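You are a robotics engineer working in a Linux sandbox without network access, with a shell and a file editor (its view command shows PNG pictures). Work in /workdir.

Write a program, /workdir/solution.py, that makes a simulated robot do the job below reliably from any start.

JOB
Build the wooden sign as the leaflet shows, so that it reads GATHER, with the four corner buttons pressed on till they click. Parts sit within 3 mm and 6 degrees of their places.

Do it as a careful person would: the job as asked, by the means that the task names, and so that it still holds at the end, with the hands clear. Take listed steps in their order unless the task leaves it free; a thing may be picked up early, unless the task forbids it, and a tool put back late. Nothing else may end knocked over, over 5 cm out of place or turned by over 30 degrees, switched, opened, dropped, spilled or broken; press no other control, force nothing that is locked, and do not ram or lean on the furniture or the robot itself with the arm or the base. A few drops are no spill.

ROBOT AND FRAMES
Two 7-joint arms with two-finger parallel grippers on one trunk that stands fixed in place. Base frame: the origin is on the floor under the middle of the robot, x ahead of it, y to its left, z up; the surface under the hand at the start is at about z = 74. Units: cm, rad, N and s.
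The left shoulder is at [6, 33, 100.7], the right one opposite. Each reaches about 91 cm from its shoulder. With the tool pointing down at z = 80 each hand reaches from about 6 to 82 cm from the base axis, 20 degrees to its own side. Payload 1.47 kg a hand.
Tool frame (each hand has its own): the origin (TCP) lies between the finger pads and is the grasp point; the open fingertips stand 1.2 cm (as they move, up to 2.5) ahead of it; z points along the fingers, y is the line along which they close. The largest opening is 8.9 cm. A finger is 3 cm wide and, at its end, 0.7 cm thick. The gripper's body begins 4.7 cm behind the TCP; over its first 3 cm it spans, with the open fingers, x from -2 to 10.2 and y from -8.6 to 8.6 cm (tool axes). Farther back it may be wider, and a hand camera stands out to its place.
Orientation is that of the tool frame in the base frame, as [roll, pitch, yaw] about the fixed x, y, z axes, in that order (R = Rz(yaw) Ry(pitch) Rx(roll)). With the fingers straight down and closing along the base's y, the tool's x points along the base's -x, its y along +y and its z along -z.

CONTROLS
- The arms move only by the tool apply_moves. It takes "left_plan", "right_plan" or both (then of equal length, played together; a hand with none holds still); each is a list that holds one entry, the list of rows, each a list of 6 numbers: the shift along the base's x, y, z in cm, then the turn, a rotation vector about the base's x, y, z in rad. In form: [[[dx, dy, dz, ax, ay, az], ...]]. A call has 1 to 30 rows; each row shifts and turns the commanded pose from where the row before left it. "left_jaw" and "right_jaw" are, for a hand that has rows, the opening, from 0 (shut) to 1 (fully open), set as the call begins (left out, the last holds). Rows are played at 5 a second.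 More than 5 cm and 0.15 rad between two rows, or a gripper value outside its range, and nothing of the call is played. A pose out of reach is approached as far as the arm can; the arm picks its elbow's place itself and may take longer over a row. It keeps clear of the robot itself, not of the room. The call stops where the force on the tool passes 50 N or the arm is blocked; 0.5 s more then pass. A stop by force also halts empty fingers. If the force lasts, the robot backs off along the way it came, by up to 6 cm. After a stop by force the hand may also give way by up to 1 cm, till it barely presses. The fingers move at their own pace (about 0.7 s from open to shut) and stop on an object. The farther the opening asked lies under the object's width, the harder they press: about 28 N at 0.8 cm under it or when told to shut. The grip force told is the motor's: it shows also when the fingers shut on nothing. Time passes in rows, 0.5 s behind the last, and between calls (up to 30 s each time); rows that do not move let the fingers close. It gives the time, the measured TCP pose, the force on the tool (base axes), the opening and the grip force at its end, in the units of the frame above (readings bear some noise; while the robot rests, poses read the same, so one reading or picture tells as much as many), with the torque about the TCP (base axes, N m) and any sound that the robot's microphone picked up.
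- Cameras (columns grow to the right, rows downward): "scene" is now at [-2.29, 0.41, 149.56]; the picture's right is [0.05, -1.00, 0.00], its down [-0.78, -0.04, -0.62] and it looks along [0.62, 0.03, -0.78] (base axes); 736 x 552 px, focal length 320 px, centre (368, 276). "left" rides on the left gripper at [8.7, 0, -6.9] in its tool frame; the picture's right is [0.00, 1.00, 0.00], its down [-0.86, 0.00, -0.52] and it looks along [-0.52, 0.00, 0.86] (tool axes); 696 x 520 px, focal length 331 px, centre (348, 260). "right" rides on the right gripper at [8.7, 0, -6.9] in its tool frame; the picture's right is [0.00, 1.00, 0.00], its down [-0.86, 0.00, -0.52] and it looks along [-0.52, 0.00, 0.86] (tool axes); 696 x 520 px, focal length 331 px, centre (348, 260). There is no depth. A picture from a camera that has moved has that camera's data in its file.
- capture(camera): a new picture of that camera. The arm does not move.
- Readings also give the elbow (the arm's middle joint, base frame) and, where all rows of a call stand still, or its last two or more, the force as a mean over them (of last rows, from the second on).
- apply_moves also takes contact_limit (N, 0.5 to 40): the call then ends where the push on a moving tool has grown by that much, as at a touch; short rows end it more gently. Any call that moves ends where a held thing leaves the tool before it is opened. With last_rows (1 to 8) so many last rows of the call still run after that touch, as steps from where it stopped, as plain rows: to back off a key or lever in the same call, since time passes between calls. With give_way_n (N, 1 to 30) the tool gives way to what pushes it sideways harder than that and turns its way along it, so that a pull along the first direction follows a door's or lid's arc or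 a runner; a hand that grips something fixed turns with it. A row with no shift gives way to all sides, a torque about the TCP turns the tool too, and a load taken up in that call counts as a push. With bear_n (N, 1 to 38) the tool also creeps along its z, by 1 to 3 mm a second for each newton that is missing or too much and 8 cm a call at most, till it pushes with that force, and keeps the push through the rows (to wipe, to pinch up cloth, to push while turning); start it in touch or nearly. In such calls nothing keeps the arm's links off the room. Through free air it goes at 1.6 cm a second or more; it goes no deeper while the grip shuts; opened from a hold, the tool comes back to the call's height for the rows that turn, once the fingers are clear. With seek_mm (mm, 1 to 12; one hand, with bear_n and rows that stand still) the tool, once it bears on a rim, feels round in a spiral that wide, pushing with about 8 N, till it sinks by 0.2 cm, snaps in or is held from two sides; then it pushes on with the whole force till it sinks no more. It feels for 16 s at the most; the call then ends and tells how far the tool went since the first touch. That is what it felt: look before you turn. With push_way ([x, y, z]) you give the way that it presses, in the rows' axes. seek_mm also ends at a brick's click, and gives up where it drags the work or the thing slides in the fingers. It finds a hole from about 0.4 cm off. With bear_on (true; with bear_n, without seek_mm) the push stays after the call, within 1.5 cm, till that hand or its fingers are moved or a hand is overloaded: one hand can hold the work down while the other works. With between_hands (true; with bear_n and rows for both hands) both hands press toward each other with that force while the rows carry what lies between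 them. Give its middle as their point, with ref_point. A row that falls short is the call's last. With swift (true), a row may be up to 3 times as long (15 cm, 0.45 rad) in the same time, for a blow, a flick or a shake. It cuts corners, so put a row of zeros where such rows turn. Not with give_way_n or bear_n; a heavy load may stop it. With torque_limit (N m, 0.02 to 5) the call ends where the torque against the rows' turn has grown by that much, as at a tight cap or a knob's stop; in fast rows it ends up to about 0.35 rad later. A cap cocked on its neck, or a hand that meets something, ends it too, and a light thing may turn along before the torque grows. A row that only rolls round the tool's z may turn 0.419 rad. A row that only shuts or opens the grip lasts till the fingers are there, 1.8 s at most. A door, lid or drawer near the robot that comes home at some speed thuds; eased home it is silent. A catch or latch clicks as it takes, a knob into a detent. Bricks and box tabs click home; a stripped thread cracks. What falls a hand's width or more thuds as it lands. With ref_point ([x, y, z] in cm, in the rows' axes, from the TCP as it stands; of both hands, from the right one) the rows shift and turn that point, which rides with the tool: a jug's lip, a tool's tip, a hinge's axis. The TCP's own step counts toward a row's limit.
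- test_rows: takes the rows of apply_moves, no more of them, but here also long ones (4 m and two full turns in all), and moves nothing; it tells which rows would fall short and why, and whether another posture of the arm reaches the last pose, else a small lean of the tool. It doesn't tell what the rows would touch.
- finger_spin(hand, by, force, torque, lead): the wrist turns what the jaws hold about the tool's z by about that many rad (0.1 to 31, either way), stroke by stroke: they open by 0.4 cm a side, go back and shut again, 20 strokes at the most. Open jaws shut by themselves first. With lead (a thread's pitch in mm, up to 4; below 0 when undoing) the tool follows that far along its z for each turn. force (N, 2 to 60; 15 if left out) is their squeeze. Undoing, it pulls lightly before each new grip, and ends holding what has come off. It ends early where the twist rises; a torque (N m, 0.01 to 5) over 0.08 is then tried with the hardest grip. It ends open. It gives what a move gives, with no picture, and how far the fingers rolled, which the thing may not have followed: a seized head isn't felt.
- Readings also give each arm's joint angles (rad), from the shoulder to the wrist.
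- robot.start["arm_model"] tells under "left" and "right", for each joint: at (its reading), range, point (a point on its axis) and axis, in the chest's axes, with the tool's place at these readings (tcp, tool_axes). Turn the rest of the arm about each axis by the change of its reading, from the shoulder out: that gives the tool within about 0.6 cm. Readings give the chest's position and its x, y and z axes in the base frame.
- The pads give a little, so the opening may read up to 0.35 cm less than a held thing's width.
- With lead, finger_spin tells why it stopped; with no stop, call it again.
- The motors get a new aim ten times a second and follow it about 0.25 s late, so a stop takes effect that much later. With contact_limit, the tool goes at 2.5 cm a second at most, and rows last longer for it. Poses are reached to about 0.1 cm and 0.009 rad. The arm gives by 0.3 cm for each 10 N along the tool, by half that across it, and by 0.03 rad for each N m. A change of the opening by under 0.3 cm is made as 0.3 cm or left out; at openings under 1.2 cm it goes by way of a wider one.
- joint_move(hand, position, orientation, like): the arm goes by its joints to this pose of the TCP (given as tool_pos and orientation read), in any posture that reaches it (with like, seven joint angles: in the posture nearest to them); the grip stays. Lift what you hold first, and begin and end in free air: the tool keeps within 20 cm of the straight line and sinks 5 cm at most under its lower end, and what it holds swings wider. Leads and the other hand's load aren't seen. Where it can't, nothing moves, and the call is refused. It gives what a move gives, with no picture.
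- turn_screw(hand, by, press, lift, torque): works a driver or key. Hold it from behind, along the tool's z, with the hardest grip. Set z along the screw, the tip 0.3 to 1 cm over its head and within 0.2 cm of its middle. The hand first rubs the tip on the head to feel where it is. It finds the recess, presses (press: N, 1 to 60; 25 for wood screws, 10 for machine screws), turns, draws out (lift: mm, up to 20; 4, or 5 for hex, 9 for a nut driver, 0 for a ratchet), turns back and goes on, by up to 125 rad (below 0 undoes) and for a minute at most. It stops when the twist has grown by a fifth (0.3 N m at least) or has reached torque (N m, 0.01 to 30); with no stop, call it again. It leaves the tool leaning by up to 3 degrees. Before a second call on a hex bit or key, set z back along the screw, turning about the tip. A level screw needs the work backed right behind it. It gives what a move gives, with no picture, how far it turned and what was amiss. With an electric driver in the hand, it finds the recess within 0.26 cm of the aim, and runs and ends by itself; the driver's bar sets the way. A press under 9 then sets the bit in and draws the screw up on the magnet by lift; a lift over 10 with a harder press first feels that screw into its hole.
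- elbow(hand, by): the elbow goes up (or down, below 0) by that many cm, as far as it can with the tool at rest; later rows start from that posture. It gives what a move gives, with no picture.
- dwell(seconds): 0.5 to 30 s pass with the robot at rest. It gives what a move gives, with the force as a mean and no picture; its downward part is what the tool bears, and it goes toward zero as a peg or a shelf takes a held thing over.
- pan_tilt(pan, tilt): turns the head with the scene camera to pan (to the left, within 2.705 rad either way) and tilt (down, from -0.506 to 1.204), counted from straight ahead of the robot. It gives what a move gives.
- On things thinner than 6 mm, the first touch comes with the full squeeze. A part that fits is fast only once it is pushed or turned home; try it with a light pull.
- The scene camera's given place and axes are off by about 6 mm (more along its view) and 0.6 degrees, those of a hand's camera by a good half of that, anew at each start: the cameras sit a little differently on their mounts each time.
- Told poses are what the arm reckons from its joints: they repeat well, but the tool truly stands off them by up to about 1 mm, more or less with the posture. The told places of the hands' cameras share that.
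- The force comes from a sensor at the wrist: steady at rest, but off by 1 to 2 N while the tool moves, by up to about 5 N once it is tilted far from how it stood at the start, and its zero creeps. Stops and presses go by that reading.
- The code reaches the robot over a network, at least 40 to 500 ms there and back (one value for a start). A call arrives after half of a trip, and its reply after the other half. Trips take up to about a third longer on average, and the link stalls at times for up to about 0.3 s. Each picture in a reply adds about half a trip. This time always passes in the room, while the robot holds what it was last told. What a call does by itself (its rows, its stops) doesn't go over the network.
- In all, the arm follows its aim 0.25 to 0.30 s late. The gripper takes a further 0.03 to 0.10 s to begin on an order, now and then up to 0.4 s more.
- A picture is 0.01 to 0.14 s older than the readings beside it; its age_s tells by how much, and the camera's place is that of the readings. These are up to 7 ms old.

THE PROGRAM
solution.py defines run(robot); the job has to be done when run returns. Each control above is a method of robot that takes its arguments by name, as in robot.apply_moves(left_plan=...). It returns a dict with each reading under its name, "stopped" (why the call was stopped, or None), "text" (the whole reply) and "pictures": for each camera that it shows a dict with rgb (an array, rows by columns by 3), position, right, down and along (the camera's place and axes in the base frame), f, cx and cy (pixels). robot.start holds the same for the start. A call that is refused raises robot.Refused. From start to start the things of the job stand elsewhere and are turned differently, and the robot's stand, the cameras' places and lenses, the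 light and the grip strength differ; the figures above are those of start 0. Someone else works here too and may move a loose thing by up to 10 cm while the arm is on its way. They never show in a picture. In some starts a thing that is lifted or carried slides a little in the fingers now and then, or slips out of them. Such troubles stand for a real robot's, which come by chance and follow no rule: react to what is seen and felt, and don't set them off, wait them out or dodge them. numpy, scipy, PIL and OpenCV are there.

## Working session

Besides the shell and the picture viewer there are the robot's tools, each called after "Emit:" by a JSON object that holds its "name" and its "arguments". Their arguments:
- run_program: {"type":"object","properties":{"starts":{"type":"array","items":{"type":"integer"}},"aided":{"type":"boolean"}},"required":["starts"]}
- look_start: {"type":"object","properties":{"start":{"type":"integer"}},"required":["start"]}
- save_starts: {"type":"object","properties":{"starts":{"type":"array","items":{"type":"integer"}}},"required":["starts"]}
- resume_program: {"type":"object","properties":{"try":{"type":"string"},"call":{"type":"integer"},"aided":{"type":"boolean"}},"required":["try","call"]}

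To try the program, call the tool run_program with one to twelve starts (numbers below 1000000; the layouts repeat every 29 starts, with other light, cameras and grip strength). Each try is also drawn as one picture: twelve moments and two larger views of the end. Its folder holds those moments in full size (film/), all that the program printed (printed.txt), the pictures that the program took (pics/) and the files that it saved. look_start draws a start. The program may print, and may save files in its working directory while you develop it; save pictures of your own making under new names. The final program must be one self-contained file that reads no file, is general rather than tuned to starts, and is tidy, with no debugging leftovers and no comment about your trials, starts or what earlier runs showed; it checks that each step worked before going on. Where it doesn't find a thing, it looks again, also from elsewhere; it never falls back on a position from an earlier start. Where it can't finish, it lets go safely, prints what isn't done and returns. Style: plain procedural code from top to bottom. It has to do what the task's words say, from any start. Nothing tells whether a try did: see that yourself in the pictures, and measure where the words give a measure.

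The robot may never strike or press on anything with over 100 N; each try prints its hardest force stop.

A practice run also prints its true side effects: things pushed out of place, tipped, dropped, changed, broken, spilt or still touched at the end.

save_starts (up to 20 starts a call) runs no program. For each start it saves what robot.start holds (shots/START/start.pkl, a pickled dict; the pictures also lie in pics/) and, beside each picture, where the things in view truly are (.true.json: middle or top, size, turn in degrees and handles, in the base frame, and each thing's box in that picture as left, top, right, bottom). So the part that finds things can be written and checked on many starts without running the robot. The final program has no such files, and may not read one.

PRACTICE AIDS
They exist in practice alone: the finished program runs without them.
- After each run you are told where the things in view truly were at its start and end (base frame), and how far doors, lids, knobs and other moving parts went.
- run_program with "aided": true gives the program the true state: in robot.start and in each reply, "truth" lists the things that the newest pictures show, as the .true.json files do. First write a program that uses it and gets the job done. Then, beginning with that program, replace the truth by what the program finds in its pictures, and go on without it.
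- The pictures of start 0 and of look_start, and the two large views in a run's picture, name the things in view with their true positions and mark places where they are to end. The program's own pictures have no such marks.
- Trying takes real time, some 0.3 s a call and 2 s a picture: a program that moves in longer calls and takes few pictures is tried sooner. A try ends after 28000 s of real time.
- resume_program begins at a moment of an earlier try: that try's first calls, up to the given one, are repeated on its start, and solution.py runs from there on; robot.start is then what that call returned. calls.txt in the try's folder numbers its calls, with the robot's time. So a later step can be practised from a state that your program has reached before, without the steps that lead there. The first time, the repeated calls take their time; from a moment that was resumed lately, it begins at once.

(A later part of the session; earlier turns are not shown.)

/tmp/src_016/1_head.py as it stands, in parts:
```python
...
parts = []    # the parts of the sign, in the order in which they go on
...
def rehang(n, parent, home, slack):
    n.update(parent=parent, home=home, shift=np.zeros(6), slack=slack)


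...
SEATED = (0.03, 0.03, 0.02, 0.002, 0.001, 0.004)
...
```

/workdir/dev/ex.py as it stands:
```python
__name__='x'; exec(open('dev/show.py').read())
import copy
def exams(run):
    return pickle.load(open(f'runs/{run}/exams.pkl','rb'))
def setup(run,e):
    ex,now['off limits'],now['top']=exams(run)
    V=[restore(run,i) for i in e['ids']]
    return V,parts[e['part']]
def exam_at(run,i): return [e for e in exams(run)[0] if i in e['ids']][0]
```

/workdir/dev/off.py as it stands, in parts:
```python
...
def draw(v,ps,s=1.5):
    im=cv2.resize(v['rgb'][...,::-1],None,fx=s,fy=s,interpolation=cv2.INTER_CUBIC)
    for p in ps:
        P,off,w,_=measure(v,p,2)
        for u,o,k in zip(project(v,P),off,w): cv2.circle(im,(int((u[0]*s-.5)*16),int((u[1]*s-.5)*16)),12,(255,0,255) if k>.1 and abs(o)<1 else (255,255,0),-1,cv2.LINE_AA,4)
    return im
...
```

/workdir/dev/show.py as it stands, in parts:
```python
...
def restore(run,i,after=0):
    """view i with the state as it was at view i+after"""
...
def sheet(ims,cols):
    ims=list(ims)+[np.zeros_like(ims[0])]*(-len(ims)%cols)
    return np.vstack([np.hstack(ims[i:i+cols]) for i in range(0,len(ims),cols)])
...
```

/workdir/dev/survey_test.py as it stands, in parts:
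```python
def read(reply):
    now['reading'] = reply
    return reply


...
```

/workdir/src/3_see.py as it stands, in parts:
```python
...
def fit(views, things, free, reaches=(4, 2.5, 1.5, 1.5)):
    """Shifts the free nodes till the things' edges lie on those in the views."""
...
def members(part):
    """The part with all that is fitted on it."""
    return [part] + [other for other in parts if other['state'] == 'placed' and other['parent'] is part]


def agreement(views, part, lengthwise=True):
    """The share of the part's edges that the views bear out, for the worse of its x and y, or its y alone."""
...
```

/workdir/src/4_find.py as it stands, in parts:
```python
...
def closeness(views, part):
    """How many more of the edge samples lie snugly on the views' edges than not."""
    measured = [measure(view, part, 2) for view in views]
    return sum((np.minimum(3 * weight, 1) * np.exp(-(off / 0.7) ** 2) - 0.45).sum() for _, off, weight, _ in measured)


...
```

Emit:
{"name": "run_program", "arguments": {"starts": [0,8,12,27,61,65,73,77]}}

```text
start 0: the program ran to its end; ended at 1516 s after 763 calls; force stops 0; side effects: none; picture: runs/018_start0/film.png
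truly, at the start (base frame, cm): sign backer middle [62.8, 1.8, 76.2], turned -90.0 degrees; teal slat middle [57.0, 23.8, 74.5], turned -2.0 degrees; long frame rail middle [45.5, 2.1, 74.8], turned -88.0 degrees; short frame rail middle [75.9, -10.7, 74.8], turned -177.0 degrees; teal slat middle [57.6, 42.1, 74.5], turned 3.0 degrees; long frame rail middle [51.2, -1.5, 74.8], turned -90.0 degrees; short frame rail middle [66.3, -26.9, 74.8], turned -92.0 degrees; red letter middle [50.6, -30.5, 74.8], turned -72.0 degrees; orange letter middle [44.7, -19.5, 74.8], turned -114.0 degrees; yellow letter middle [88.4, -38.4, 74.8], turned 109.0 degrees; green letter middle [67.2, -37.3, 74.8], turned -62.0 degrees; blue letter middle [60.2, -20.8, 74.8], turned -113.0 degrees; purple letter middle [50.2, -43.8, 74.8], turned -147.0 degrees; white slat middle [59.3, 34.4, 74.8], turned -1.0 degrees; gold corner button middle [84.3, -30.0, 74.8], turned 43.0 degrees; gold corner button middle [66.0, -20.1, 74.8], turned -5.0 degrees
truly, at the end (base frame, cm): sign backer middle [57.5, -0.1, 76.2], turned -90.0 degrees; teal slat middle [52.5, 0.0, 75.4], turned -90.0 degrees; long frame rail middle [64.0, 0.0, 76.7], turned 90.0 degrees; short frame rail middle [57.5, -15.0, 76.7], turned 90.0 degrees; teal slat middle [62.5, 0.0, 75.4], turned 90.0 degrees; long frame rail middle [50.9, -0.1, 76.7], turned -90.0 degrees; short frame rail middle [57.3, 14.9, 76.7], turned -90.0 degrees; red letter middle [57.4, 11.5, 76.7], turned -89.0 degrees; orange letter middle [57.5, 6.9, 76.7], turned -90.0 degrees; yellow letter middle [57.4, 2.3, 76.7], turned -89.0 degrees; green letter middle [57.5, -2.3, 76.7], turned -90.0 degrees; blue letter middle [57.5, -6.9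, 76.7], turned -90.0 degrees; purple letter middle [57.6, -11.5, 76.7], turned -89.0 degrees; white slat middle [57.5, 0.0, 75.7], turned -90.0 degrees; gold corner button middle [64.1, -15.0, 78.4], turned -34.0 degrees; gold corner button middle [50.9, 14.9, 78.4], turned -29.0 degrees
The sign is built and reads GATHER.

placed 17 pics 232 cpu 91

start 8: the program ran to its end; ended at 1693 s after 912 calls; force stops 0; side effects: none; picture: runs/018_start8/film.png
truly, at the start (base frame, cm): sign backer middle [66.9, 2.1, 76.2], turned -89.0 degrees; teal slat middle [60.3, 24.6, 74.5], turned -2.0 degrees; long frame rail middle [45.3, 1.8, 74.8], turned -89.0 degrees; short frame rail middle [79.1, -16.9, 74.8], turned 176.0 degrees; teal slat middle [69.7, 49.0, 74.5], turned -142.0 degrees; long frame rail middle [50.8, 0.3, 74.8], turned -89.0 degrees; short frame rail middle [51.5, -50.0, 74.8], turned 65.0 degrees; red letter middle [58.5, -23.1, 74.8], turned -109.0 degrees; orange letter middle [49.2, -26.6, 74.8], turned -20.0 degrees; yellow letter middle [90.1, -30.5, 74.8], turned -73.0 degrees; green letter middle [44.2, -41.1, 74.8], turned 90.0 degrees; blue letter middle [68.1, -29.0, 74.8], turned -48.0 degrees; purple letter middle [64.3, -38.2, 74.8], turned 90.0 degrees; white slat middle [59.9, 32.4, 74.8], turned -2.0 degrees; gold corner button middle [69.4, -22.5, 74.8], turned 22.0 degrees; gold corner button middle [45.7, -20.6, 74.8], turned -99.0 degrees
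truly, at the end (base frame, cm): sign backer middle [57.2, -2.0, 76.2], turned -90.0 degrees; teal slat middle [52.3, -2.0, 75.4], turned -90.0 degrees; long frame rail middle [63.8, -1.9, 76.7], turned 90.0 degrees; short frame rail middle [57.3, -17.0, 76.7], turned -90.0 degrees; teal slat middle [62.3, -1.9, 75.4], turned 90.0 degrees; long frame rail middle [50.7, -2.0, 76.7], turned -90.0 degrees; short frame rail middle [57.2, 13.0, 76.7], turned 90.0 degrees; red letter middle [57.2, 9.5, 76.7], turned -90.0 degrees; orange letter middle [57.2, 4.9, 76.7], turned -90.0 degrees; yellow letter middle [57.2, 0.3, 76.7], turned -90.0 degrees; green letter middle [57.2, -4.3, 76.7], turned -90.0 degrees; blue letter middle [57.2, -8.9, 76.7], turned -90.0 degrees; purple letter middle [57.3, -13.6, 76.7], turned -89.0 degrees; white slat middle [57.2, -2.0, 75.7], turned -90.0 degrees; gold corner button middle [50.8, -17.0, 78.4], turned -15.0 degrees; gold corner button middle [63.7, 13.0, 78.4], turned 125.0 degrees
The sign is built and reads GATHER.
PICK FAILED button 3.17 [0.684, 0.932, 0.393, 1.23, -0.363, 1.047, -0.515]
TIDY button loose
  SLIP ['G'] [56.14, -23.05, 82.92]
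  put_on G False
TIDY G held
  SLIP ['A'] [51.34, -16.72, 82.94]
  TRAVEL SHORT right [56.031  4.863 82.853] [ -4.691 -21.583   0.087] [-0.002  0.005  0.835] [0.192, 0.241, 0.
  put_on A False
TIDY A held
placed 17 pics 267 cpu 136

start 12: the program ran to its end; ended at 1931 s after 1022 calls; force stops 0; side effects: none; picture: runs/018_start12/film.png
truly, at the start (base frame, cm): sign backer middle [64.3, 10.5, 76.2], turned -93.0 degrees; teal slat middle [63.1, 35.1, 74.5], turned -176.0 degrees; long frame rail middle [44.4, 11.4, 74.8], turned -96.0 degrees; short frame rail middle [65.8, -9.2, 74.8], turned -88.0 degrees; teal slat middle [69.9, 60.5, 74.5], turned -159.0 degrees; long frame rail middle [50.7, 13.0, 74.8], turned -87.0 degrees; short frame rail middle [77.5, 0.5, 74.8], turned -8.0 degrees; red letter middle [44.9, -10.1, 74.8], turned 140.0 degrees; orange letter middle [57.8, -41.2, 74.8], turned -2.0 degrees; yellow letter middle [61.3, -17.9, 74.8], turned 107.0 degrees; green letter middle [55.9, -33.8, 74.8], turned 84.0 degrees; blue letter middle [88.7, -19.6, 74.8], turned -23.0 degrees; purple letter middle [72.8, -41.0, 74.8], turned 151.0 degrees; white slat middle [61.0, 45.8, 74.8], turned 6.0 degrees; gold corner button middle [65.2, -29.7, 74.8], turned -56.0 degrees; gold corner button middle [82.5, -28.4, 74.8], turned 107.0 degrees
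truly, at the end (base frame, cm): sign backer middle [57.9, 3.9, 76.2], turned -90.0 degrees; teal slat middle [62.9, 3.8, 75.4], turned 90.0 degrees; long frame rail middle [64.4, 3.8, 76.7], turned 90.0 degrees; short frame rail middle [57.9, 18.9, 76.7], turned -91.0 degrees; teal slat middle [52.9, 3.9, 75.4], turned -90.0 degrees; long frame rail middle [51.3, 3.9, 76.7], turned -90.0 degrees; short frame rail middle [57.8, -11.1, 76.7], turned -90.0 degrees; red letter middle [57.9, 15.3, 76.7], turned -90.0 degrees; orange letter middle [57.9, 10.7, 76.7], turned -90.0 degrees; yellow letter middle [57.9, 6.2, 76.7], turned -90.0 degrees; green letter middle [57.9, 1.6, 76.7], turned -90.0 degrees; blue letter middle [57.9, -3.1, 76.7], turned -90.0 degrees; purple letter middle [57.8, -7.6, 76.7], turned -90.0 degrees; white slat middle [57.9, 3.9, 75.7], turned -90.0 degrees; gold corner button middle [51.5, 18.9, 78.4], turned -24.0 degrees; gold corner button middle [64.3, -11.2, 78.4], turned 56.0 degrees
The sign is built and reads GATHER.
  SLIP ['short rail'] [65.8, -9.17, 83.16]
PICK FAILED short rail 0.0 [0.257, 0.74, 0.171, 1.381, -0.133, 1.033, 0.419]
TIDY short rail held
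  SLIP ['white slat'] [58.0, 3.98, 79.8]
  put_on white slat False
TIDY white slat held
  put_down white slat False
  SLIP [] [57.67, 3.95, 85.97]
  NOT SEATED short rail
  PRESS short rail 0 8
placed 17 pics 307 cpu 202

start 27: the program ran to its end; ended at 1575 s after 870 calls; force stops 0; side effects: none; picture: runs/018_start27/film.png
truly, at the start (base frame, cm): sign backer middle [71.0, 6.6, 76.2], turned -93.0 degrees; teal slat middle [64.9, 28.5, 74.5], turned 176.0 degrees; long frame rail middle [48.3, 7.1, 74.8], turned -85.0 degrees; short frame rail middle [82.6, -2.5, 74.8], turned 177.0 degrees; teal slat middle [70.1, 54.4, 74.5], turned -156.0 degrees; long frame rail middle [54.8, 5.5, 74.8], turned -86.0 degrees; short frame rail middle [92.7, -32.1, 74.8], turned -163.0 degrees; red letter middle [62.7, -33.1, 74.8], turned -27.0 degrees; orange letter middle [54.8, -15.2, 74.8], turned 124.0 degrees; yellow letter middle [73.9, -34.9, 74.8], turned 114.0 degrees; green letter middle [63.8, -41.0, 74.8], turned 103.0 degrees; blue letter middle [78.8, -27.2, 74.8], turned -73.0 degrees; purple letter middle [54.8, -34.0, 74.8], turned -90.0 degrees; white slat middle [70.2, 40.5, 74.8], turned -177.0 degrees; gold corner button middle [48.7, -35.4, 74.8], turned 169.0 degrees; gold corner button middle [47.5, -40.7, 74.8], turned -134.0 degrees
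truly, at the end (base frame, cm): sign backer middle [55.5, -8.1, 76.2], turned -90.0 degrees; teal slat middle [60.5, -8.1, 75.4], turned 90.0 degrees; long frame rail middle [48.9, -8.1, 76.7], turned 90.0 degrees; short frame rail middle [55.5, -23.2, 76.7], turned -90.0 degrees; teal slat middle [50.5, -8.1, 75.4], turned -90.0 degrees; long frame rail middle [62.0, -8.1, 76.7], turned 90.0 degrees; short frame rail middle [55.4, 6.8, 76.7], turned -90.0 degrees; red letter middle [55.4, 3.3, 76.7], turned -90.0 degrees; orange letter middle [55.5, -1.3, 76.7], turned -90.0 degrees; yellow letter middle [55.5, -5.9, 76.7], turned -90.0 degrees; green letter middle [55.5, -10.4, 76.7], turned -90.0 degrees; blue letter middle [55.5, -15.1, 76.7], turned -90.0 degrees; purple letter middle [55.6, -19.7, 76.7], turned -89.0 degrees; white slat middle [55.5, -8.2, 75.7], turned -90.0 degrees; gold corner button middle [61.9, 6.9, 78.4], turned -171.0 degrees; gold corner button middle [48.9, 6.9, 78.4], turned -91.0 degrees
The sign is built and reads GATHER.
PICK FAILED button 3.19 [-0.007, 0.606, 0.258, 1.761, -0.192, 0.798, 1.442]
TIDY button loose
placed 17 pics 246 cpu 104

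start 61: the program ran to its end; ended at 1386 s after 786 calls; force stops 0; side effects: none; picture: runs/018_start61/film.png
truly, at the start (base frame, cm): sign backer middle [67.2, 10.5, 76.2], turned 70.0 degrees; teal slat middle [57.0, 34.9, 74.5], turned -2.0 degrees; long frame rail middle [45.2, 13.2, 74.8], turned -87.0 degrees; short frame rail middle [73.6, -11.3, 74.8], turned -81.0 degrees; teal slat middle [66.0, 59.5, 74.5], turned -10.0 degrees; long frame rail middle [51.3, 10.9, 74.8], turned -89.0 degrees; short frame rail middle [59.9, -17.9, 74.8], turned 90.0 degrees; red letter middle [78.8, -25.2, 74.8], turned 23.0 degrees; orange letter middle [43.6, -8.0, 74.8], turned 71.0 degrees; yellow letter middle [75.7, -33.8, 74.8], turned 99.0 degrees; green letter middle [52.6, -32.7, 74.8], turned -66.0 degrees; blue letter middle [54.2, -11.5, 74.8], turned -81.0 degrees; purple letter middle [63.4, -26.7, 74.8], turned 19.0 degrees; white slat middle [65.0, 43.8, 74.8], turned -6.0 degrees; gold corner button middle [47.6, -15.2, 74.8], turned -144.0 degrees; gold corner button middle [55.9, -23.2, 74.8], turned 17.0 degrees
truly, at the end (base frame, cm): sign backer middle [59.2, -4.3, 76.2], turned 90.0 degrees; teal slat middle [64.2, -4.4, 75.4], turned 90.0 degrees; long frame rail middle [65.7, -4.4, 76.7], turned 90.0 degrees; short frame rail middle [59.2, 10.6, 76.7], turned -90.0 degrees; teal slat middle [54.2, -4.3, 75.4], turned -90.0 degrees; long frame rail middle [52.6, -4.3, 76.7], turned -90.0 degrees; short frame rail middle [59.2, -19.3, 76.7], turned -90.0 degrees; red letter middle [59.2, 7.1, 76.7], turned -90.0 degrees; orange letter middle [59.2, 2.5, 76.7], turned -90.0 degrees; yellow letter middle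 [59.1, -2.1, 76.7], turned -90.0 degrees; green letter middle [59.2, -6.7, 76.7], turned -90.0 degrees; blue letter middle [59.1, -11.3, 76.7], turned -90.0 degrees; purple letter middle [59.2, -15.9, 76.7], turned -90.0 degrees; white slat middle [59.2, -4.4, 75.7], turned -90.0 degrees; gold corner button middle [65.7, -19.4, 78.4], turned -172.0 degrees; gold corner button middle [52.7, 10.7, 78.4], turned -124.0 degrees
The sign is built and reads GATHER.
  SINK FAILED short rail
placed 17 pics 226 cpu 91

start 65: the program ran to its end; ended at 4705 s after 1810 calls; force stops 0; side effects: none; picture: runs/018_start65/film.png
truly, at the start (base frame, cm): sign backer middle [68.7, 7.6, 76.2], turned -101.0 degrees; teal slat middle [57.9, 29.8, 74.5], turned 0.0 degrees; long frame rail middle [45.8, 9.0, 74.8], turned -94.0 degrees; short frame rail middle [72.6, -14.4, 74.8], turned 73.0 degrees; teal slat middle [66.6, 49.9, 74.5], turned 17.0 degrees; long frame rail middle [53.1, 9.6, 74.8], turned -83.0 degrees; short frame rail middle [67.3, -21.9, 74.8], turned -90.0 degrees; red letter middle [48.2, -24.4, 74.8], turned -109.0 degrees; orange letter middle [55.0, -18.5, 74.8], turned 84.0 degrees; yellow letter middle [58.0, -27.8, 74.8], turned 155.0 degrees; green letter middle [50.8, -47.7, 74.8], turned 106.0 degrees; blue letter middle [75.4, -29.9, 74.8], turned -76.0 degrees; purple letter middle [48.8, -12.1, 74.8], turned -93.0 degrees; white slat middle [59.2, 37.6, 74.8], turned 4.0 degrees; gold corner button middle [61.4, -37.3, 74.8], turned -79.0 degrees; gold corner button middle [65.9, -30.8, 74.8], turned 153.0 degrees
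truly, at the end (base frame, cm): sign backer middle [60.8, -2.8, 76.2], turned -80.0 degrees; teal slat middle [65.0, 33.0, 74.5], turned 22.0 degrees; long frame rail middle [45.8, 9.0, 74.8], turned -94.0 degrees; short frame rail middle [51.0, -32.0, 74.8], turned 67.0 degrees; teal slat middle [65.8, -2.0, 75.4], turned 100.0 degrees; long frame rail middle [58.2, 54.9, 74.8], turned 15.0 degrees; short frame rail middle [67.3, -21.9, 74.8], turned -90.0 degrees; red letter middle [48.2, -24.4, 74.8], turned -109.0 degrees; orange letter middle [47.0, -38.1, 74.8], turned 82.0 degrees; yellow letter middle [58.0, -27.8, 74.8], turned 155.0 degrees; green letter middle [50.8, -47.7, 74.8], turned 106.0 degrees; blue letter middle [75.4, -29.9, 74.8], turned -76.0 degrees; purple letter middle [48.8, -12.1, 74.8], turned -93.0 degrees; white slat middle [60.8, -2.8, 75.7], turned -80.0 degrees; gold corner button middle [61.4, -37.3, 74.8], turned -79.0 degrees; gold corner button middle [65.9, -30.8, 74.8], turned 153.0 degrees
Not done: teal slat, teal slat, long rail, long rail, short rail, short rail, button, button, button, button, G, A, T, H, E, R
  SLIP ['long rail'] [53.12, 9.86, 83.16]
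PICK FAILED long rail 0.0 [0.405, 0.354, 0.056, 1.997, -0.031, 0.792, -0.965]
TIDY long rail held
  SLIP ['teal slat'] [56.17, 15.46, 82.79]
  TRAVEL SHORT left [56.105  0.755 82.817] [ 0.065 14.705 -0.027] [ 0.005  0.001 -1.052] [0.358, 0.377, -0.021
  put_on teal slat False
TIDY teal slat held
  NOT SEATED teal slat
  PRESS teal slat -10 8
  TRAVEL SHORT left [ 66.711 -11.142  83.221] [-0.891  4.092  0.659] [ 0.001 -0.001 -0.007] [0.613, 1.283, -0.
placed 1 pics 567 cpu 871

start 73: the program ran to its end; ended at 1280 s after 787 calls; force stops 0; side effects: none; picture: runs/018_start73/film.png
truly, at the start (base frame, cm): sign backer middle [67.3, -0.2, 76.2], turned -92.0 degrees; teal slat middle [70.5, 23.1, 74.5], turned 1.0 degrees; long frame rail middle [49.9, 4.8, 74.8], turned -85.0 degrees; short frame rail middle [55.7, -47.8, 74.8], turned 78.0 degrees; teal slat middle [63.7, 48.1, 74.5], turned 163.0 degrees; long frame rail middle [56.7, -0.8, 74.8], turned -90.0 degrees; short frame rail middle [78.1, -30.0, 74.8], turned 82.0 degrees; red letter middle [59.9, -30.8, 74.8], turned -80.0 degrees; orange letter middle [57.2, -20.9, 74.8], turned 84.0 degrees; yellow letter middle [73.7, -40.6, 74.8], turned 153.0 degrees; green letter middle [51.8, -37.9, 74.8], turned -101.0 degrees; blue letter middle [65.6, -21.5, 74.8], turned -72.0 degrees; purple letter middle [50.3, -28.7, 74.8], turned -84.0 degrees; white slat middle [68.5, 33.4, 74.8], turned -9.0 degrees; gold corner button middle [79.6, -35.8, 74.8], turned -62.0 degrees; gold corner button middle [80.7, -17.0, 74.8], turned 179.0 degrees
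truly, at the end (base frame, cm): sign backer middle [54.4, 2.1, 76.2], turned -90.0 degrees; teal slat middle [59.4, 2.1, 75.4], turned 90.0 degrees; long frame rail middle [47.9, 2.1, 76.7], turned -90.0 degrees; short frame rail middle [54.4, 17.0, 76.7], turned 90.0 degrees; teal slat middle [49.4, 2.0, 75.4], turned -90.0 degrees; long frame rail middle [61.0, 2.1, 76.7], turned 90.0 degrees; short frame rail middle [54.4, -13.0, 76.7], turned 90.0 degrees; red letter middle [54.4, 13.5, 76.7], turned -90.0 degrees; orange letter middle [54.4, 8.9, 76.7], turned -90.0 degrees; yellow letter middle [54.4, 4.3, 76.7], turned -90.0 degrees; green letter middle [54.4, -0.3, 76.7], turned -90.0 degrees; blue letter middle [54.4, -4.9, 76.7], turned -90.0 degrees; purple letter middle [54.4, -9.5, 76.7], turned -90.0 degrees; white slat middle [54.4, 2.0, 75.7], turned -90.0 degrees; gold corner button middle [60.9, 17.1, 78.4], turned 15.0 degrees; gold corner button middle [47.9, -12.9, 78.4], turned 144.0 degrees
The sign is built and reads GATHER.
  SLIP ['long rail'] [64.99, 40.99, 82.55]
PICK FAILED long rail 0.0 [-0.01, 0.574, -0.147, 1.676, 0.098, 0.894, -0.457]
TIDY long rail held
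placed 17 pics 236 cpu 111

start 77: the program ran to its end; ended at 1410 s after 775 calls; force stops 0; side effects: none; picture: runs/018_start77/film.png
truly, at the start (base frame, cm): sign backer middle [66.2, 6.0, 76.2], turned -90.0 degrees; teal slat middle [57.5, 27.6, 74.5], turned 174.0 degrees; long frame rail middle [43.2, 2.1, 74.8], turned -97.0 degrees; short frame rail middle [64.4, -13.1, 74.8], turned -93.0 degrees; teal slat middle [71.4, 53.1, 74.5], turned -158.0 degrees; long frame rail middle [51.7, 6.0, 74.8], turned -90.0 degrees; short frame rail middle [83.6, -14.8, 74.8], turned 75.0 degrees; red letter middle [60.4, -39.3, 74.8], turned 110.0 degrees; orange letter middle [60.2, -19.5, 74.8], turned 56.0 degrees; yellow letter middle [49.5, -36.4, 74.8], turned -48.0 degrees; green letter middle [57.6, -30.9, 74.8], turned -66.0 degrees; blue letter middle [49.3, -24.0, 74.8], turned -60.0 degrees; purple letter middle [44.5, -45.5, 74.8], turned -95.0 degrees; white slat middle [58.1, 38.8, 74.8], turned -4.0 degrees; gold corner button middle [76.5, -7.8, 74.8], turned 98.0 degrees; gold corner button middle [80.2, -33.0, 74.8], turned 161.0 degrees
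truly, at the end (base frame, cm): sign backer middle [49.4, -0.1, 76.2], turned -89.0 degrees; teal slat middle [54.4, 0.0, 75.4], turned 91.0 degrees; long frame rail middle [42.9, -0.2, 76.7], turned -89.0 degrees; short frame rail middle [49.1, 14.9, 76.7], turned -89.0 degrees; teal slat middle [44.4, -0.2, 75.4], turned -89.0 degrees; long frame rail middle [55.9, 0.0, 76.7], turned 91.0 degrees; short frame rail middle [49.6, -15.1, 76.7], turned 91.0 degrees; red letter middle [49.2, 11.4, 76.7], turned -89.0 degrees; orange letter middle [49.3, 6.7, 76.7], turned -89.0 degrees; yellow letter middle [49.4, 2.2, 76.7], turned -89.0 degrees; green letter middle [49.4, -2.4, 76.7], turned -89.0 degrees; blue letter middle [49.5, -7.0, 76.7], turned -89.0 degrees; purple letter middle [49.6, -11.6, 76.7], turned -89.0 degrees; white slat middle [49.4, -0.1, 75.7], turned -89.0 degrees; gold corner button middle [56.1, -15.0, 78.4], turned 34.0 degrees; gold corner button middle [43.1, -15.2, 78.4], turned 122.0 degrees
The sign is built and reads GATHER.

placed 17 pics 232 cpu 93
```

```bash
cd /workdir; grep -h INSPECT runs/018*/dbg.txt | cut -c1-260; awk '/PICK teal/{f=1} f' runs/018_start65/dbg.txt | grep -v "SOUND\|  jaw" | cut -c1-250 | head -90
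```

```text
 1509 #759 INSPECT v 228 ['wh 0.95', 'te 0.95', 'te 0.96', 'lo 0.97', 'lo 0.93', 'sh 0.66', 'sh 0.66', 'bu 0.87', 'bu 0.86', 'bu 0.81', 'bu 0.78', 'G 0.94', 'A 0.95', 'T 0.94', 'H 0.88', 'E 0.89', 'R 0.92']
 1924 #1018 INSPECT v 303 ['wh 0.96', 'te 0.83', 'te 0.97', 'lo 0.96', 'lo 0.91', 'sh 0.78', 'sh 0.70', 'bu 0.81', 'bu 0.79', 'bu 0.80', 'bu 0.84', 'G 0.94', 'A 0.93', 'T 0.92', 'H 0.86', 'E 0.85', 'R 0.84']
 1569 #866 INSPECT v 242 ['wh 0.97', 'te 0.96', 'te 0.97', 'lo 0.98', 'lo 0.96', 'sh 0.68', 'sh 0.71', 'bu 0.81', 'bu 0.84', 'bu 0.81', 'bu 0.80', 'G 0.94', 'A 0.93', 'T 0.94', 'H 0.86', 'E 0.88', 'R 0.92']
 1379 #782 INSPECT v 222 ['wh 0.92', 'te 0.85', 'te 0.97', 'lo 0.96', 'lo 0.91', 'sh 0.67', 'sh 0.63', 'bu 0.82', 'bu 0.82', 'bu 0.82', 'bu 0.83', 'G 0.92', 'A 0.92', 'T 0.93', 'H 0.85', 'E 0.87', 'R 0.93']
 1274 #783 INSPECT v 232 ['wh 0.96', 'te 0.94', 'te 0.94', 'lo 0.92', 'lo 0.97', 'sh 0.77', 'sh 0.39', 'bu 0.81', 'bu 0.82', 'bu 0.76', 'bu 0.87', 'G 0.91', 'A 0.93', 'T 0.94', 'H 0.88', 'E 0.88', 'R 0.92']
 1404 #771 INSPECT v 228 ['wh 0.96', 'te 0.97', 'te 0.94', 'lo 0.96', 'lo 0.94', 'sh 0.56', 'sh 0.67', 'bu 0.78', 'bu 0.84', 'bu 0.83', 'bu 0.79', 'G 0.93', 'A 0.91', 'T 0.94', 'H 0.86', 'E 0.87', 'R 0.90']
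 1686 #908 INSPECT v 263 ['wh 0.92', 'te 0.98', 'te 0.86', 'lo 0.98', 'lo 0.92', 'sh 0.72', 'sh 0.67', 'bu 0.84', 'bu 0.74', 'bu 0.82', 'bu 0.78', 'G 0.91', 'A 0.92', 'T 0.92', 'H 0.79', 'E 0.83', 'R 0.87']
  501 #224 PICK teal slat left [57.908 29.847  0.003] hold [2.    0.    2.661] tilt 0.00 askew False cost 0.2 0.0 open 6.1 False 0.7
  505 #226   home_in teal slat v [61] 0.86 [58.016 29.843  0.001]
  512 #230   play left 5 [ 0.   0.  -1.4  0.   0.   0. ] {'contact_limit': 12} z 76.68 F [-0.1, 0.2, 0.3] T [-0.03, -0.01, 0.0] w 6.16 
  518 #233   picked teal slat 4.92 [0.049, 0.401, 0.007, 1.934, 0.002, 0.799, 0.054]
  524 #236   SLIP ['teal slat'] [56.17, 15.46, 82.79]
  524 #236   play left 17 [ -0.045 -24.185  -0.023  -0.      0.006   1.748] {} z 82.79 F [0.0, 0.4, 0.2] T [-0.06, 0.01, 0.01] w 0.0 stopped in row 7 (left hand): the held thing left the tool; the commanded p
  524 #236   TRAVEL SHORT left [56.105  0.755 82.817] [ 0.065 14.705 -0.027] [ 0.005  0.001 -1.052] [0.358, 0.377, -0.021, 1.972, 0.003, 0.791, 1.033] stopped in row 7 (left hand): the held thing left the tool; the commanded pose is now the measured 
  524 #236   put_on teal slat False
  524 #236 TIDY teal slat held
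  566 #261   home_in teal slat v [63, 66, 65] 0.41 [53.956 17.306  0.413]
  566 #261   home_in teal slat v [63, 65, 66] 0.30 [54.323 17.636 -2.741]
  566 #261   home_in teal slat v [63, 66, 65] 0.10 [52.376 16.624  0.415]
  566 #261   home_in teal slat v [65, 63, 66] 0.02 [60.807 20.386 -2.739]
  566 #261   home_in teal slat v [65, 63, 66] 0.02 [57.153 18.834 -2.739]
  566 #261   home_in teal slat v [65, 63, 64] 0.03 [62.967 21.32  -2.739]
  566 #261   search teal slat False [54.637 14.19   0.696]
  595 #271   home_in teal slat v [74, 73, 71] 0.40 [53.937 17.473  0.401]
  595 #271   home_in teal slat v [74, 73, 71] 0.06 [51.252 16.181  0.416]
  595 #271   home_in teal slat v [74, 71, 73] 0.08 [55.267 18.039  0.402]
  595 #271   home_in teal slat v [74, 73, 71] 0.06 [50.739 15.951 -2.725]
  595 #271   home_in teal slat v [71, 74, 72] 0.03 [60.604 20.55  -2.748]
  595 #271   home_in teal slat v [74, 71, 72] 0.01 [57.669 19.338  0.397]
  595 #271   search teal slat False [54.637 14.19   0.696]
  595 #271   EXAMINED teal slat astray v [71, 72, 73, 74] mid [54.026 17.206 75.544] up [ 0.073 -0.006  0.997] agree 0.92 []
  595 #271 RIGHTING teal slat left at [56.423 18.197 77.491] z [-0.073  0.006 -0.997] goal [67.273 33.939 76.599] z [ 0.     0.001 -1.   ] tip 4 -> 0 cost 0.3
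  620 #273   play left 6 [ 0.005  0.003 -8.066 -0.003  0.002 -0.003] {'contact_limit': 12} z 80.01 F [0.3, 0.4, 0.1] T [-0.07, 0.05, 0.01] w 6.49 
  623 #274   play left 9 [-0.177  0.047 -2.519 -0.003  0.002 -0.003] {'contact_limit': 12} z 77.49 F [-0.1, 0.4, 0.0] T [-0.07, 0.0, 0.01] w 6.49 
  641 #281   play left 20 [ 0.  0. -8.  0.  0.  0.] {'contact_limit': 12} z 76.64 F [-0.2, 0.3, -0.8] T [-0.04, -0.02, 0.01] w 4.92 
  646 #284   play left 6 [-0.014  0.001  4.     0.    -0.    -0.   ] {'contact_limit': 12} z 80.62 F [0.1, 0.1, 0.1] T [-0.02, 0.01, 0.0] w 6.49 
  677 #297   search teal slat True [65.041 33.049  0.385]
  677 #297   EXAMINED teal slat loose v [75, 76, 77, 78] mid [65.039 33.056 74.487] up [-0.    -0.001  1.   ] agree 0.94 []
  677 #297 PICK teal slat left [66.606 49.957  0.296] hold [2.    0.    2.661] tilt 0.00 askew False cost 0.2 0.0 open 6.1 False 0.7
  694 #299   home_in teal slat v [79] 0.88 [66.645 49.994  0.295]
  702 #303   play left 5 [ 0.   0.  -1.4  0.   0.   0. ] {'contact_limit': 12} z 76.77 F [0.1, 0.1, 0.6] T [-0.02, 0.03, 0.01] w 6.16 
  708 #306   picked teal slat 4.97 [-0.159, 0.768, -0.166, 1.337, 0.131, 1.051, -0.052]
  722 #313   study True v [81, 82] err [0.048 0.089 5.156] [ 0.54 -0.1   0.42] inhand [ 0.029 -0.025 -0.069] [0.26 0.18 0.21] agree 0.84 0.90 sign [ 60.116  -2.08  -79.827]
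  725 #316   study True v [83, 84] err [ 0.004 -0.067  4.748] [ 0.17 -0.08 -0.07] inhand [ 0.019 -0.024 -0.067] [0.36 0.18 0.21] agree 0.84 0.91 sign [ 60.112  -2.078 -79.836]
  728 #319   study True v [85, 86] err [0.014 0.03  4.72 ] [ 0.11 -0.07 -0.07] inhand [ 0.012 -0.024 -0.067] [0.31 0.18 0.2 ] agree 0.84 0.89 sign [ 60.119  -2.079 -79.854]
  732 #322   study True v [87, 88] err [0.026 0.034 3.981] [ 0.13 -0.08 -0.05] inhand [ 0.015 -0.024 -0.066] [0.33 0.16 0.19] agree 0.85 0.89 sign [ 60.123  -2.087 -79.862]
  749 #325   play left 64 [ 0.   0.  -3.3  0.   0.   0. ] {'contact_limit': 12} z 78.35 F [0.1, 0.3, -0.1] T [-0.03, 0.03, 0.01] w 4.97 
  749 #327   study True v [89, 90] err [ 0.063 -0.014  0.668] [ 0.08 -0.12 -0.01] inhand [ 0.001 -0.022 -0.066] [0.31 0.1  0.16] agree 0.90 0.84 sign [ 60.043  -2.172 -79.941]
  759 #334   study True v [91, 92] err [0.02  0.053 0.214] [ 2.74 -0.47 -0.08] inhand [0.02  0.053 0.214] [ 2.74 -0.47 -0.08] agree 0.67 0.91 sign [ 60.052  -2.157 -80.002]
  759 #334   NOT SEATED teal slat
  759 #334   PRESS teal slat -10 8
  762 #335   TRAVEL SHORT left [ 66.711 -11.142  83.221] [-0.891  4.092  0.659] [ 0.001 -0.001 -0.007] [0.613, 1.283, -0.12, 0.38, 0.113, 1.48, 2.307] None
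  766 #337   PRESS teal slat 10 8
  772 #339   play left 11 [ 0.039 -0.026 -4.239  0.005 -0.001 -0.005] {'contact_limit': 4.0} z 79.0 F [0.3, 0.3, 0.4] T [-0.04, 0.06, 0.01] w 0.0 
  775 #340   play left 12 [ 0.   0.  -1.2  0.   0.   0. ] {'contact_limit': 8} z 78.36 F [0.1, 0.4, 0.7] T [-0.08, 0.01, 0.02] w 0.0 stopped in row 13 (left hand): the force on the tool changed by as much as 
  781 #343   PRESS teal slat 0 8
  787 #345   play left 11 [ 0.015  0.016 -4.199 -0.001 -0.002  0.004] {'contact_limit': 4.0} z 79.02 F [0.2, 0.2, 0.6] T [-0.03, 0.04, 0.01] w 0.0 
  790 #346   play left 13 [ 0.   0.  -1.2  0.   0.   0. ] {'contact_limit': 8} z 78.35 F [0.3, 0.3, 1.1] T [-0.07, 0.02, 0.01] w 0.0 stopped in row 15 (left hand): the force on the tool changed by as much as 
  796 #351   study True v [93, 94] err [-0.026  0.05   0.237] [ 3.83 -0.41 -0.07] inhand [-0.026  0.05   0.237] [ 3.83 -0.41 -0.07] agree 0.65 0.91 sign [ 60.069  -2.172 -80.015]
  796 #351   NOT SEATED teal slat
  796 #351   put_on teal slat False
  796 #351 TIDY teal slat lost
  843 #376   search teal slat False [64.918 -1.311  1.745]
  871 #386   search teal slat False [64.918 -1.311  1.745]
  871 #386   EXAMINED teal slat astray v [103, 104, 105, 106] mid [64.916 -1.295 75.317] up [0.006 0.    1.   ] agree 0.73 []
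  892 #390   study True v [107, 108] err [0.001 0.038 0.27 ] [ 2.25 -0.75 -0.08] inhand [0.001 0.038 0.27 ] [ 2.25 -0.75 -0.08] agree 0.70 0.91 sign [ 60.048  -2.166 -79.993]
  892 #390   NOT SEATED teal slat
  892 #390   PRESS teal slat -10 8
  895 #391   TRAVEL SHORT left [ 66.708 -11.149  83.221] [-0.878  4.069  0.429] [ 0.    -0.001  0.004] [0.546, 1.269, 0.209, 0.421, -0.204, 1.461, 2.381] None
  898 #393   PRESS teal slat 10 8
  904 #395   play left 11 [-0.018  0.007 -4.179  0.003  0.001  0.   ] {'contact_limit': 4.0} z 79.03 F [0.2, 0.5, 1.0] T [-0.07, 0.03, 0.02] w 0.0 
  908 #396   play left 13 [ 0.   0.  -1.2  0.   0.   0. ] {'contact_limit': 8} z 78.35 F [0.2, 0.3, 1.6] T [-0.04, 0.04, 0.01] w 0.0 stopped in row 15 (left hand): the force on the tool changed by as much as 
  914 #399   PRESS teal slat 0 8
  919 #401   play left 11 [ 0.03  -0.001 -4.219 -0.001 -0.     0.001] {'contact_limit': 4.0} z 79.06 F [0.3, -0.1, 0.8] T [0.0, 0.05, 0.01] w 0.0 
  923 #402   play left 13 [ 0.   0.  -1.3  0.   0.   0. ] {'contact_limit': 8} z 78.36 F [0.6, 0.0, 1.7] T [-0.02, 0.08, 0.01] w 0.0 stopped in row 14 (left hand): the force on the tool changed by as much as 
  929 #407   study True v [109, 110] err [-0.017  0.037  0.246] [ 2.86 -0.58 -0.05] inhand [-0.017  0.037  0.246] [ 2.86 -0.58 -0.05] agree 0.74 0.93 sign [ 60.056  -2.16  -80.008]
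  929 #407   NOT SEATED teal slat
  966 #427   search teal slat False [64.925 -1.318  1.745]
  994 #437   search teal slat False [64.925 -1.318  1.745]
  994 #437   EXAMINED teal slat astray v [119, 120, 121, 122] mid [64.94  -1.309 75.316] up [ 0.005 -0.001  1.   ] agree 0.74 []
  994 #437   NO RIGHTING PLAN teal slat
  994 #437 NUDGE teal slat [64.938 -1.308  1.744] ('right', array([64.954, -1.312, 78.247]), array([-0.005,  0.001, -1.   ]), array([ 1.75 , -3.031,  0.   ]))
 1019 #439   play right 8 [ 0.034 -0.052 -7.283  0.001 -0.004 -0.001] {'contact_limit': 12} z 78.89 F [-0.6, 0.7, -0.1] T [-0.1, -0.1, 0.01] w 0.0 
 1022 #440   play right 9 [ 0.   0.  -0.8  0.   0.   0. ] {'contact_limit': 12} z 78.33 F [-2.7, -1.1, 5.3] T [-0.08, 0.01, 0.01] w 0.0 
 1026 #441   play right 12 [ 1.75  -3.031  0.     0.     0.     0.   ] {'contact_limit': 24} z 78.32 F [-3.1, 3.0, 6.5] T [-0.06, -0.1, -0.02] w 0.0 
 1066 #464   search teal slat False [66.764 -4.285  1.744]
 1094 #474   search teal slat False [66.764 -4.285  1.744]
 1094 #474   EXAMINED teal slat astray v [131, 132, 133, 134] mid [64.988 -1.412 75.321] up [ 0.004 -0.002  1.   ] agree 0.89 []
 1094 #474   NO RIGHTING PLAN teal slat
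 1094 #474 NUDGE teal slat [64.987 -1.41   1.745] ('right', array([64.999, -1.417, 78.252]), array([-0.004,  0.002, -1.   ]), array([ 1.75 , -3.031,  0.   ]))
 1120 #476   play right 8 [ 0.039 -0.017 -7.498 -0.001 -0.002  0.001] {'contact_limit': 12} z 78.78 F [-0.8, 0.7, 0.2] T [-0.1, -0.13, 0.0] w 0.0 
 1123 #477   play right 9 [ 0.   0.  -0.8  0.   0.   0. ] {'contact_limit': 12} z 78.34 F [-2.9, -0.5, 4.9] T [-0.18, -0.04, -0.03] w 0.0 
 1126 #478   play right 12 [ 1.75  -3.031  0.    -0.     0.     0.   ] {'contact_limit': 24} z 78.34 F [-3.6, 4.0, 7.1] T [-0.19, -0.09, -0.02] w 0.0 
 1167 #501   search teal slat False [66.747 -4.194  1.745]
 1195 #511   search teal slat False [66.747 -4.194  1.745]
 1195 #511   EXAMINED teal slat astray v [143, 144, 145, 146] mid [65.022 -1.412 75.308] up [ 0.001 -0.001  1.   ] agree 0.85 []
 1195 #511   NO RIGHTING PLAN teal slat
```

View /workdir/runs/018_start65/film.png

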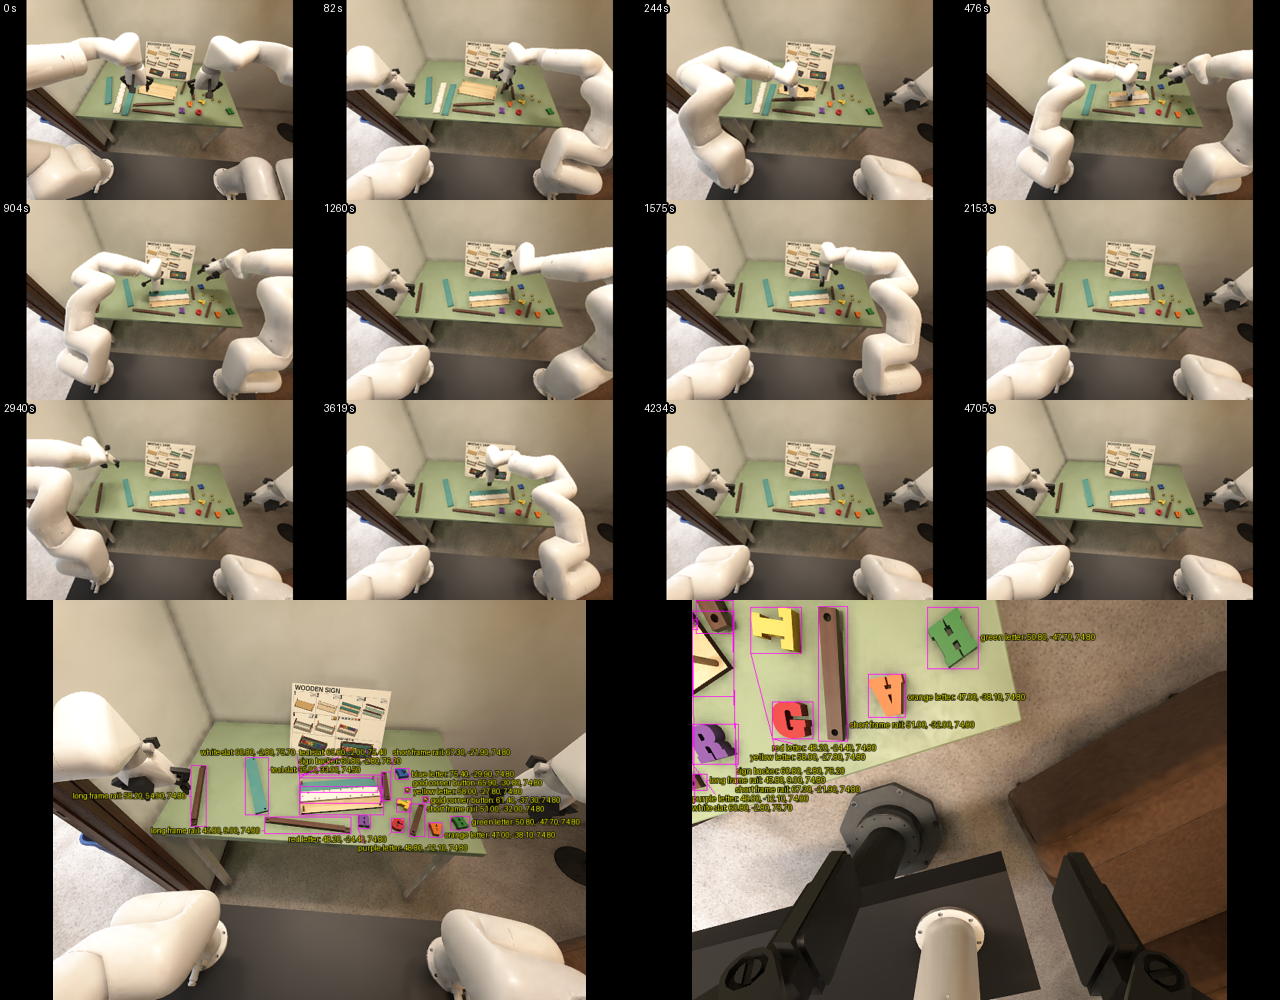

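```bash
cd /workdir && cat > /tmp/a.py <<'E'
exec(open('dev/ex.py').read())
run='018_start65'
ims=[]
V=[restore(run,91),restore(run,92)]
part=[p for p in parts if p['kind']=='teal slat' and p['state']=='placed'][0]
print(part['shift'],part['slack'])
things=members(parts[0])
for slack in [SEATED,(0.05, 0.05, 0.4, 0.05, 0.05, 0.02)]:
    rehang(part,parts[0],part['home'],slack)
    for v in V: v['shift']=np.zeros(6)
    fit(V,things,things+V,(6, 4, 2.5, 1.5, 1.5))
    print(part['shift'],agreement(V,part),closeness(V,part))
    ims+=[draw(v,[part],1.3) for v in V]
cv2.imwrite('/tmp/o.png',sheet(ims,2))
E
python /tmp/a.py; grep -B1 -h "NOT SEATED" runs/01[678]*/dbg.txt | grep study | cut -c1-220 | head -20
```

```text
[0. 0. 0. 0. 0. 0.] (0.05, 0.05, 0.4, 0.05, 0.05, 0.02)
[ 0.019  0.034  0.022  0.001  0.    -0.001] 0.7737406645799069 41.69563322955499
[ 0.021  0.053  0.22   0.047 -0.009 -0.001] 0.6629997748721561 96.95565744893406
 1035 #520   study True v [163] err [-0.035  0.015 -0.085] [-0.57 -1.7   0.05] inhand [-0.035  0.015 -0.085] [-0.57 -1.7   0.05] agree 0.81 0.84 sign [ 57.751   4.069 -90.311]
  759 #334   study True v [91, 92] err [0.02  0.053 0.214] [ 2.74 -0.47 -0.08] inhand [0.02  0.053 0.214] [ 2.74 -0.47 -0.08] agree 0.67 0.91 sign [ 60.052  -2.157 -80.002]
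  796 #351   study True v [93, 94] err [-0.026  0.05   0.237] [ 3.83 -0.41 -0.07] inhand [-0.026  0.05   0.237] [ 3.83 -0.41 -0.07] agree 0.65 0.91 sign [ 60.069  -2.172 -80.015]
  892 #390   study True v [107, 108] err [0.001 0.038 0.27 ] [ 2.25 -0.75 -0.08] inhand [0.001 0.038 0.27 ] [ 2.25 -0.75 -0.08] agree 0.70 0.91 sign [ 60.048  -2.166 -79.993]
  929 #407   study True v [109, 110] err [-0.017  0.037  0.246] [ 2.86 -0.58 -0.05] inhand [-0.017  0.037  0.246] [ 2.86 -0.58 -0.05] agree 0.74 0.93 sign [ 60.056  -2.16  -80.008]
```

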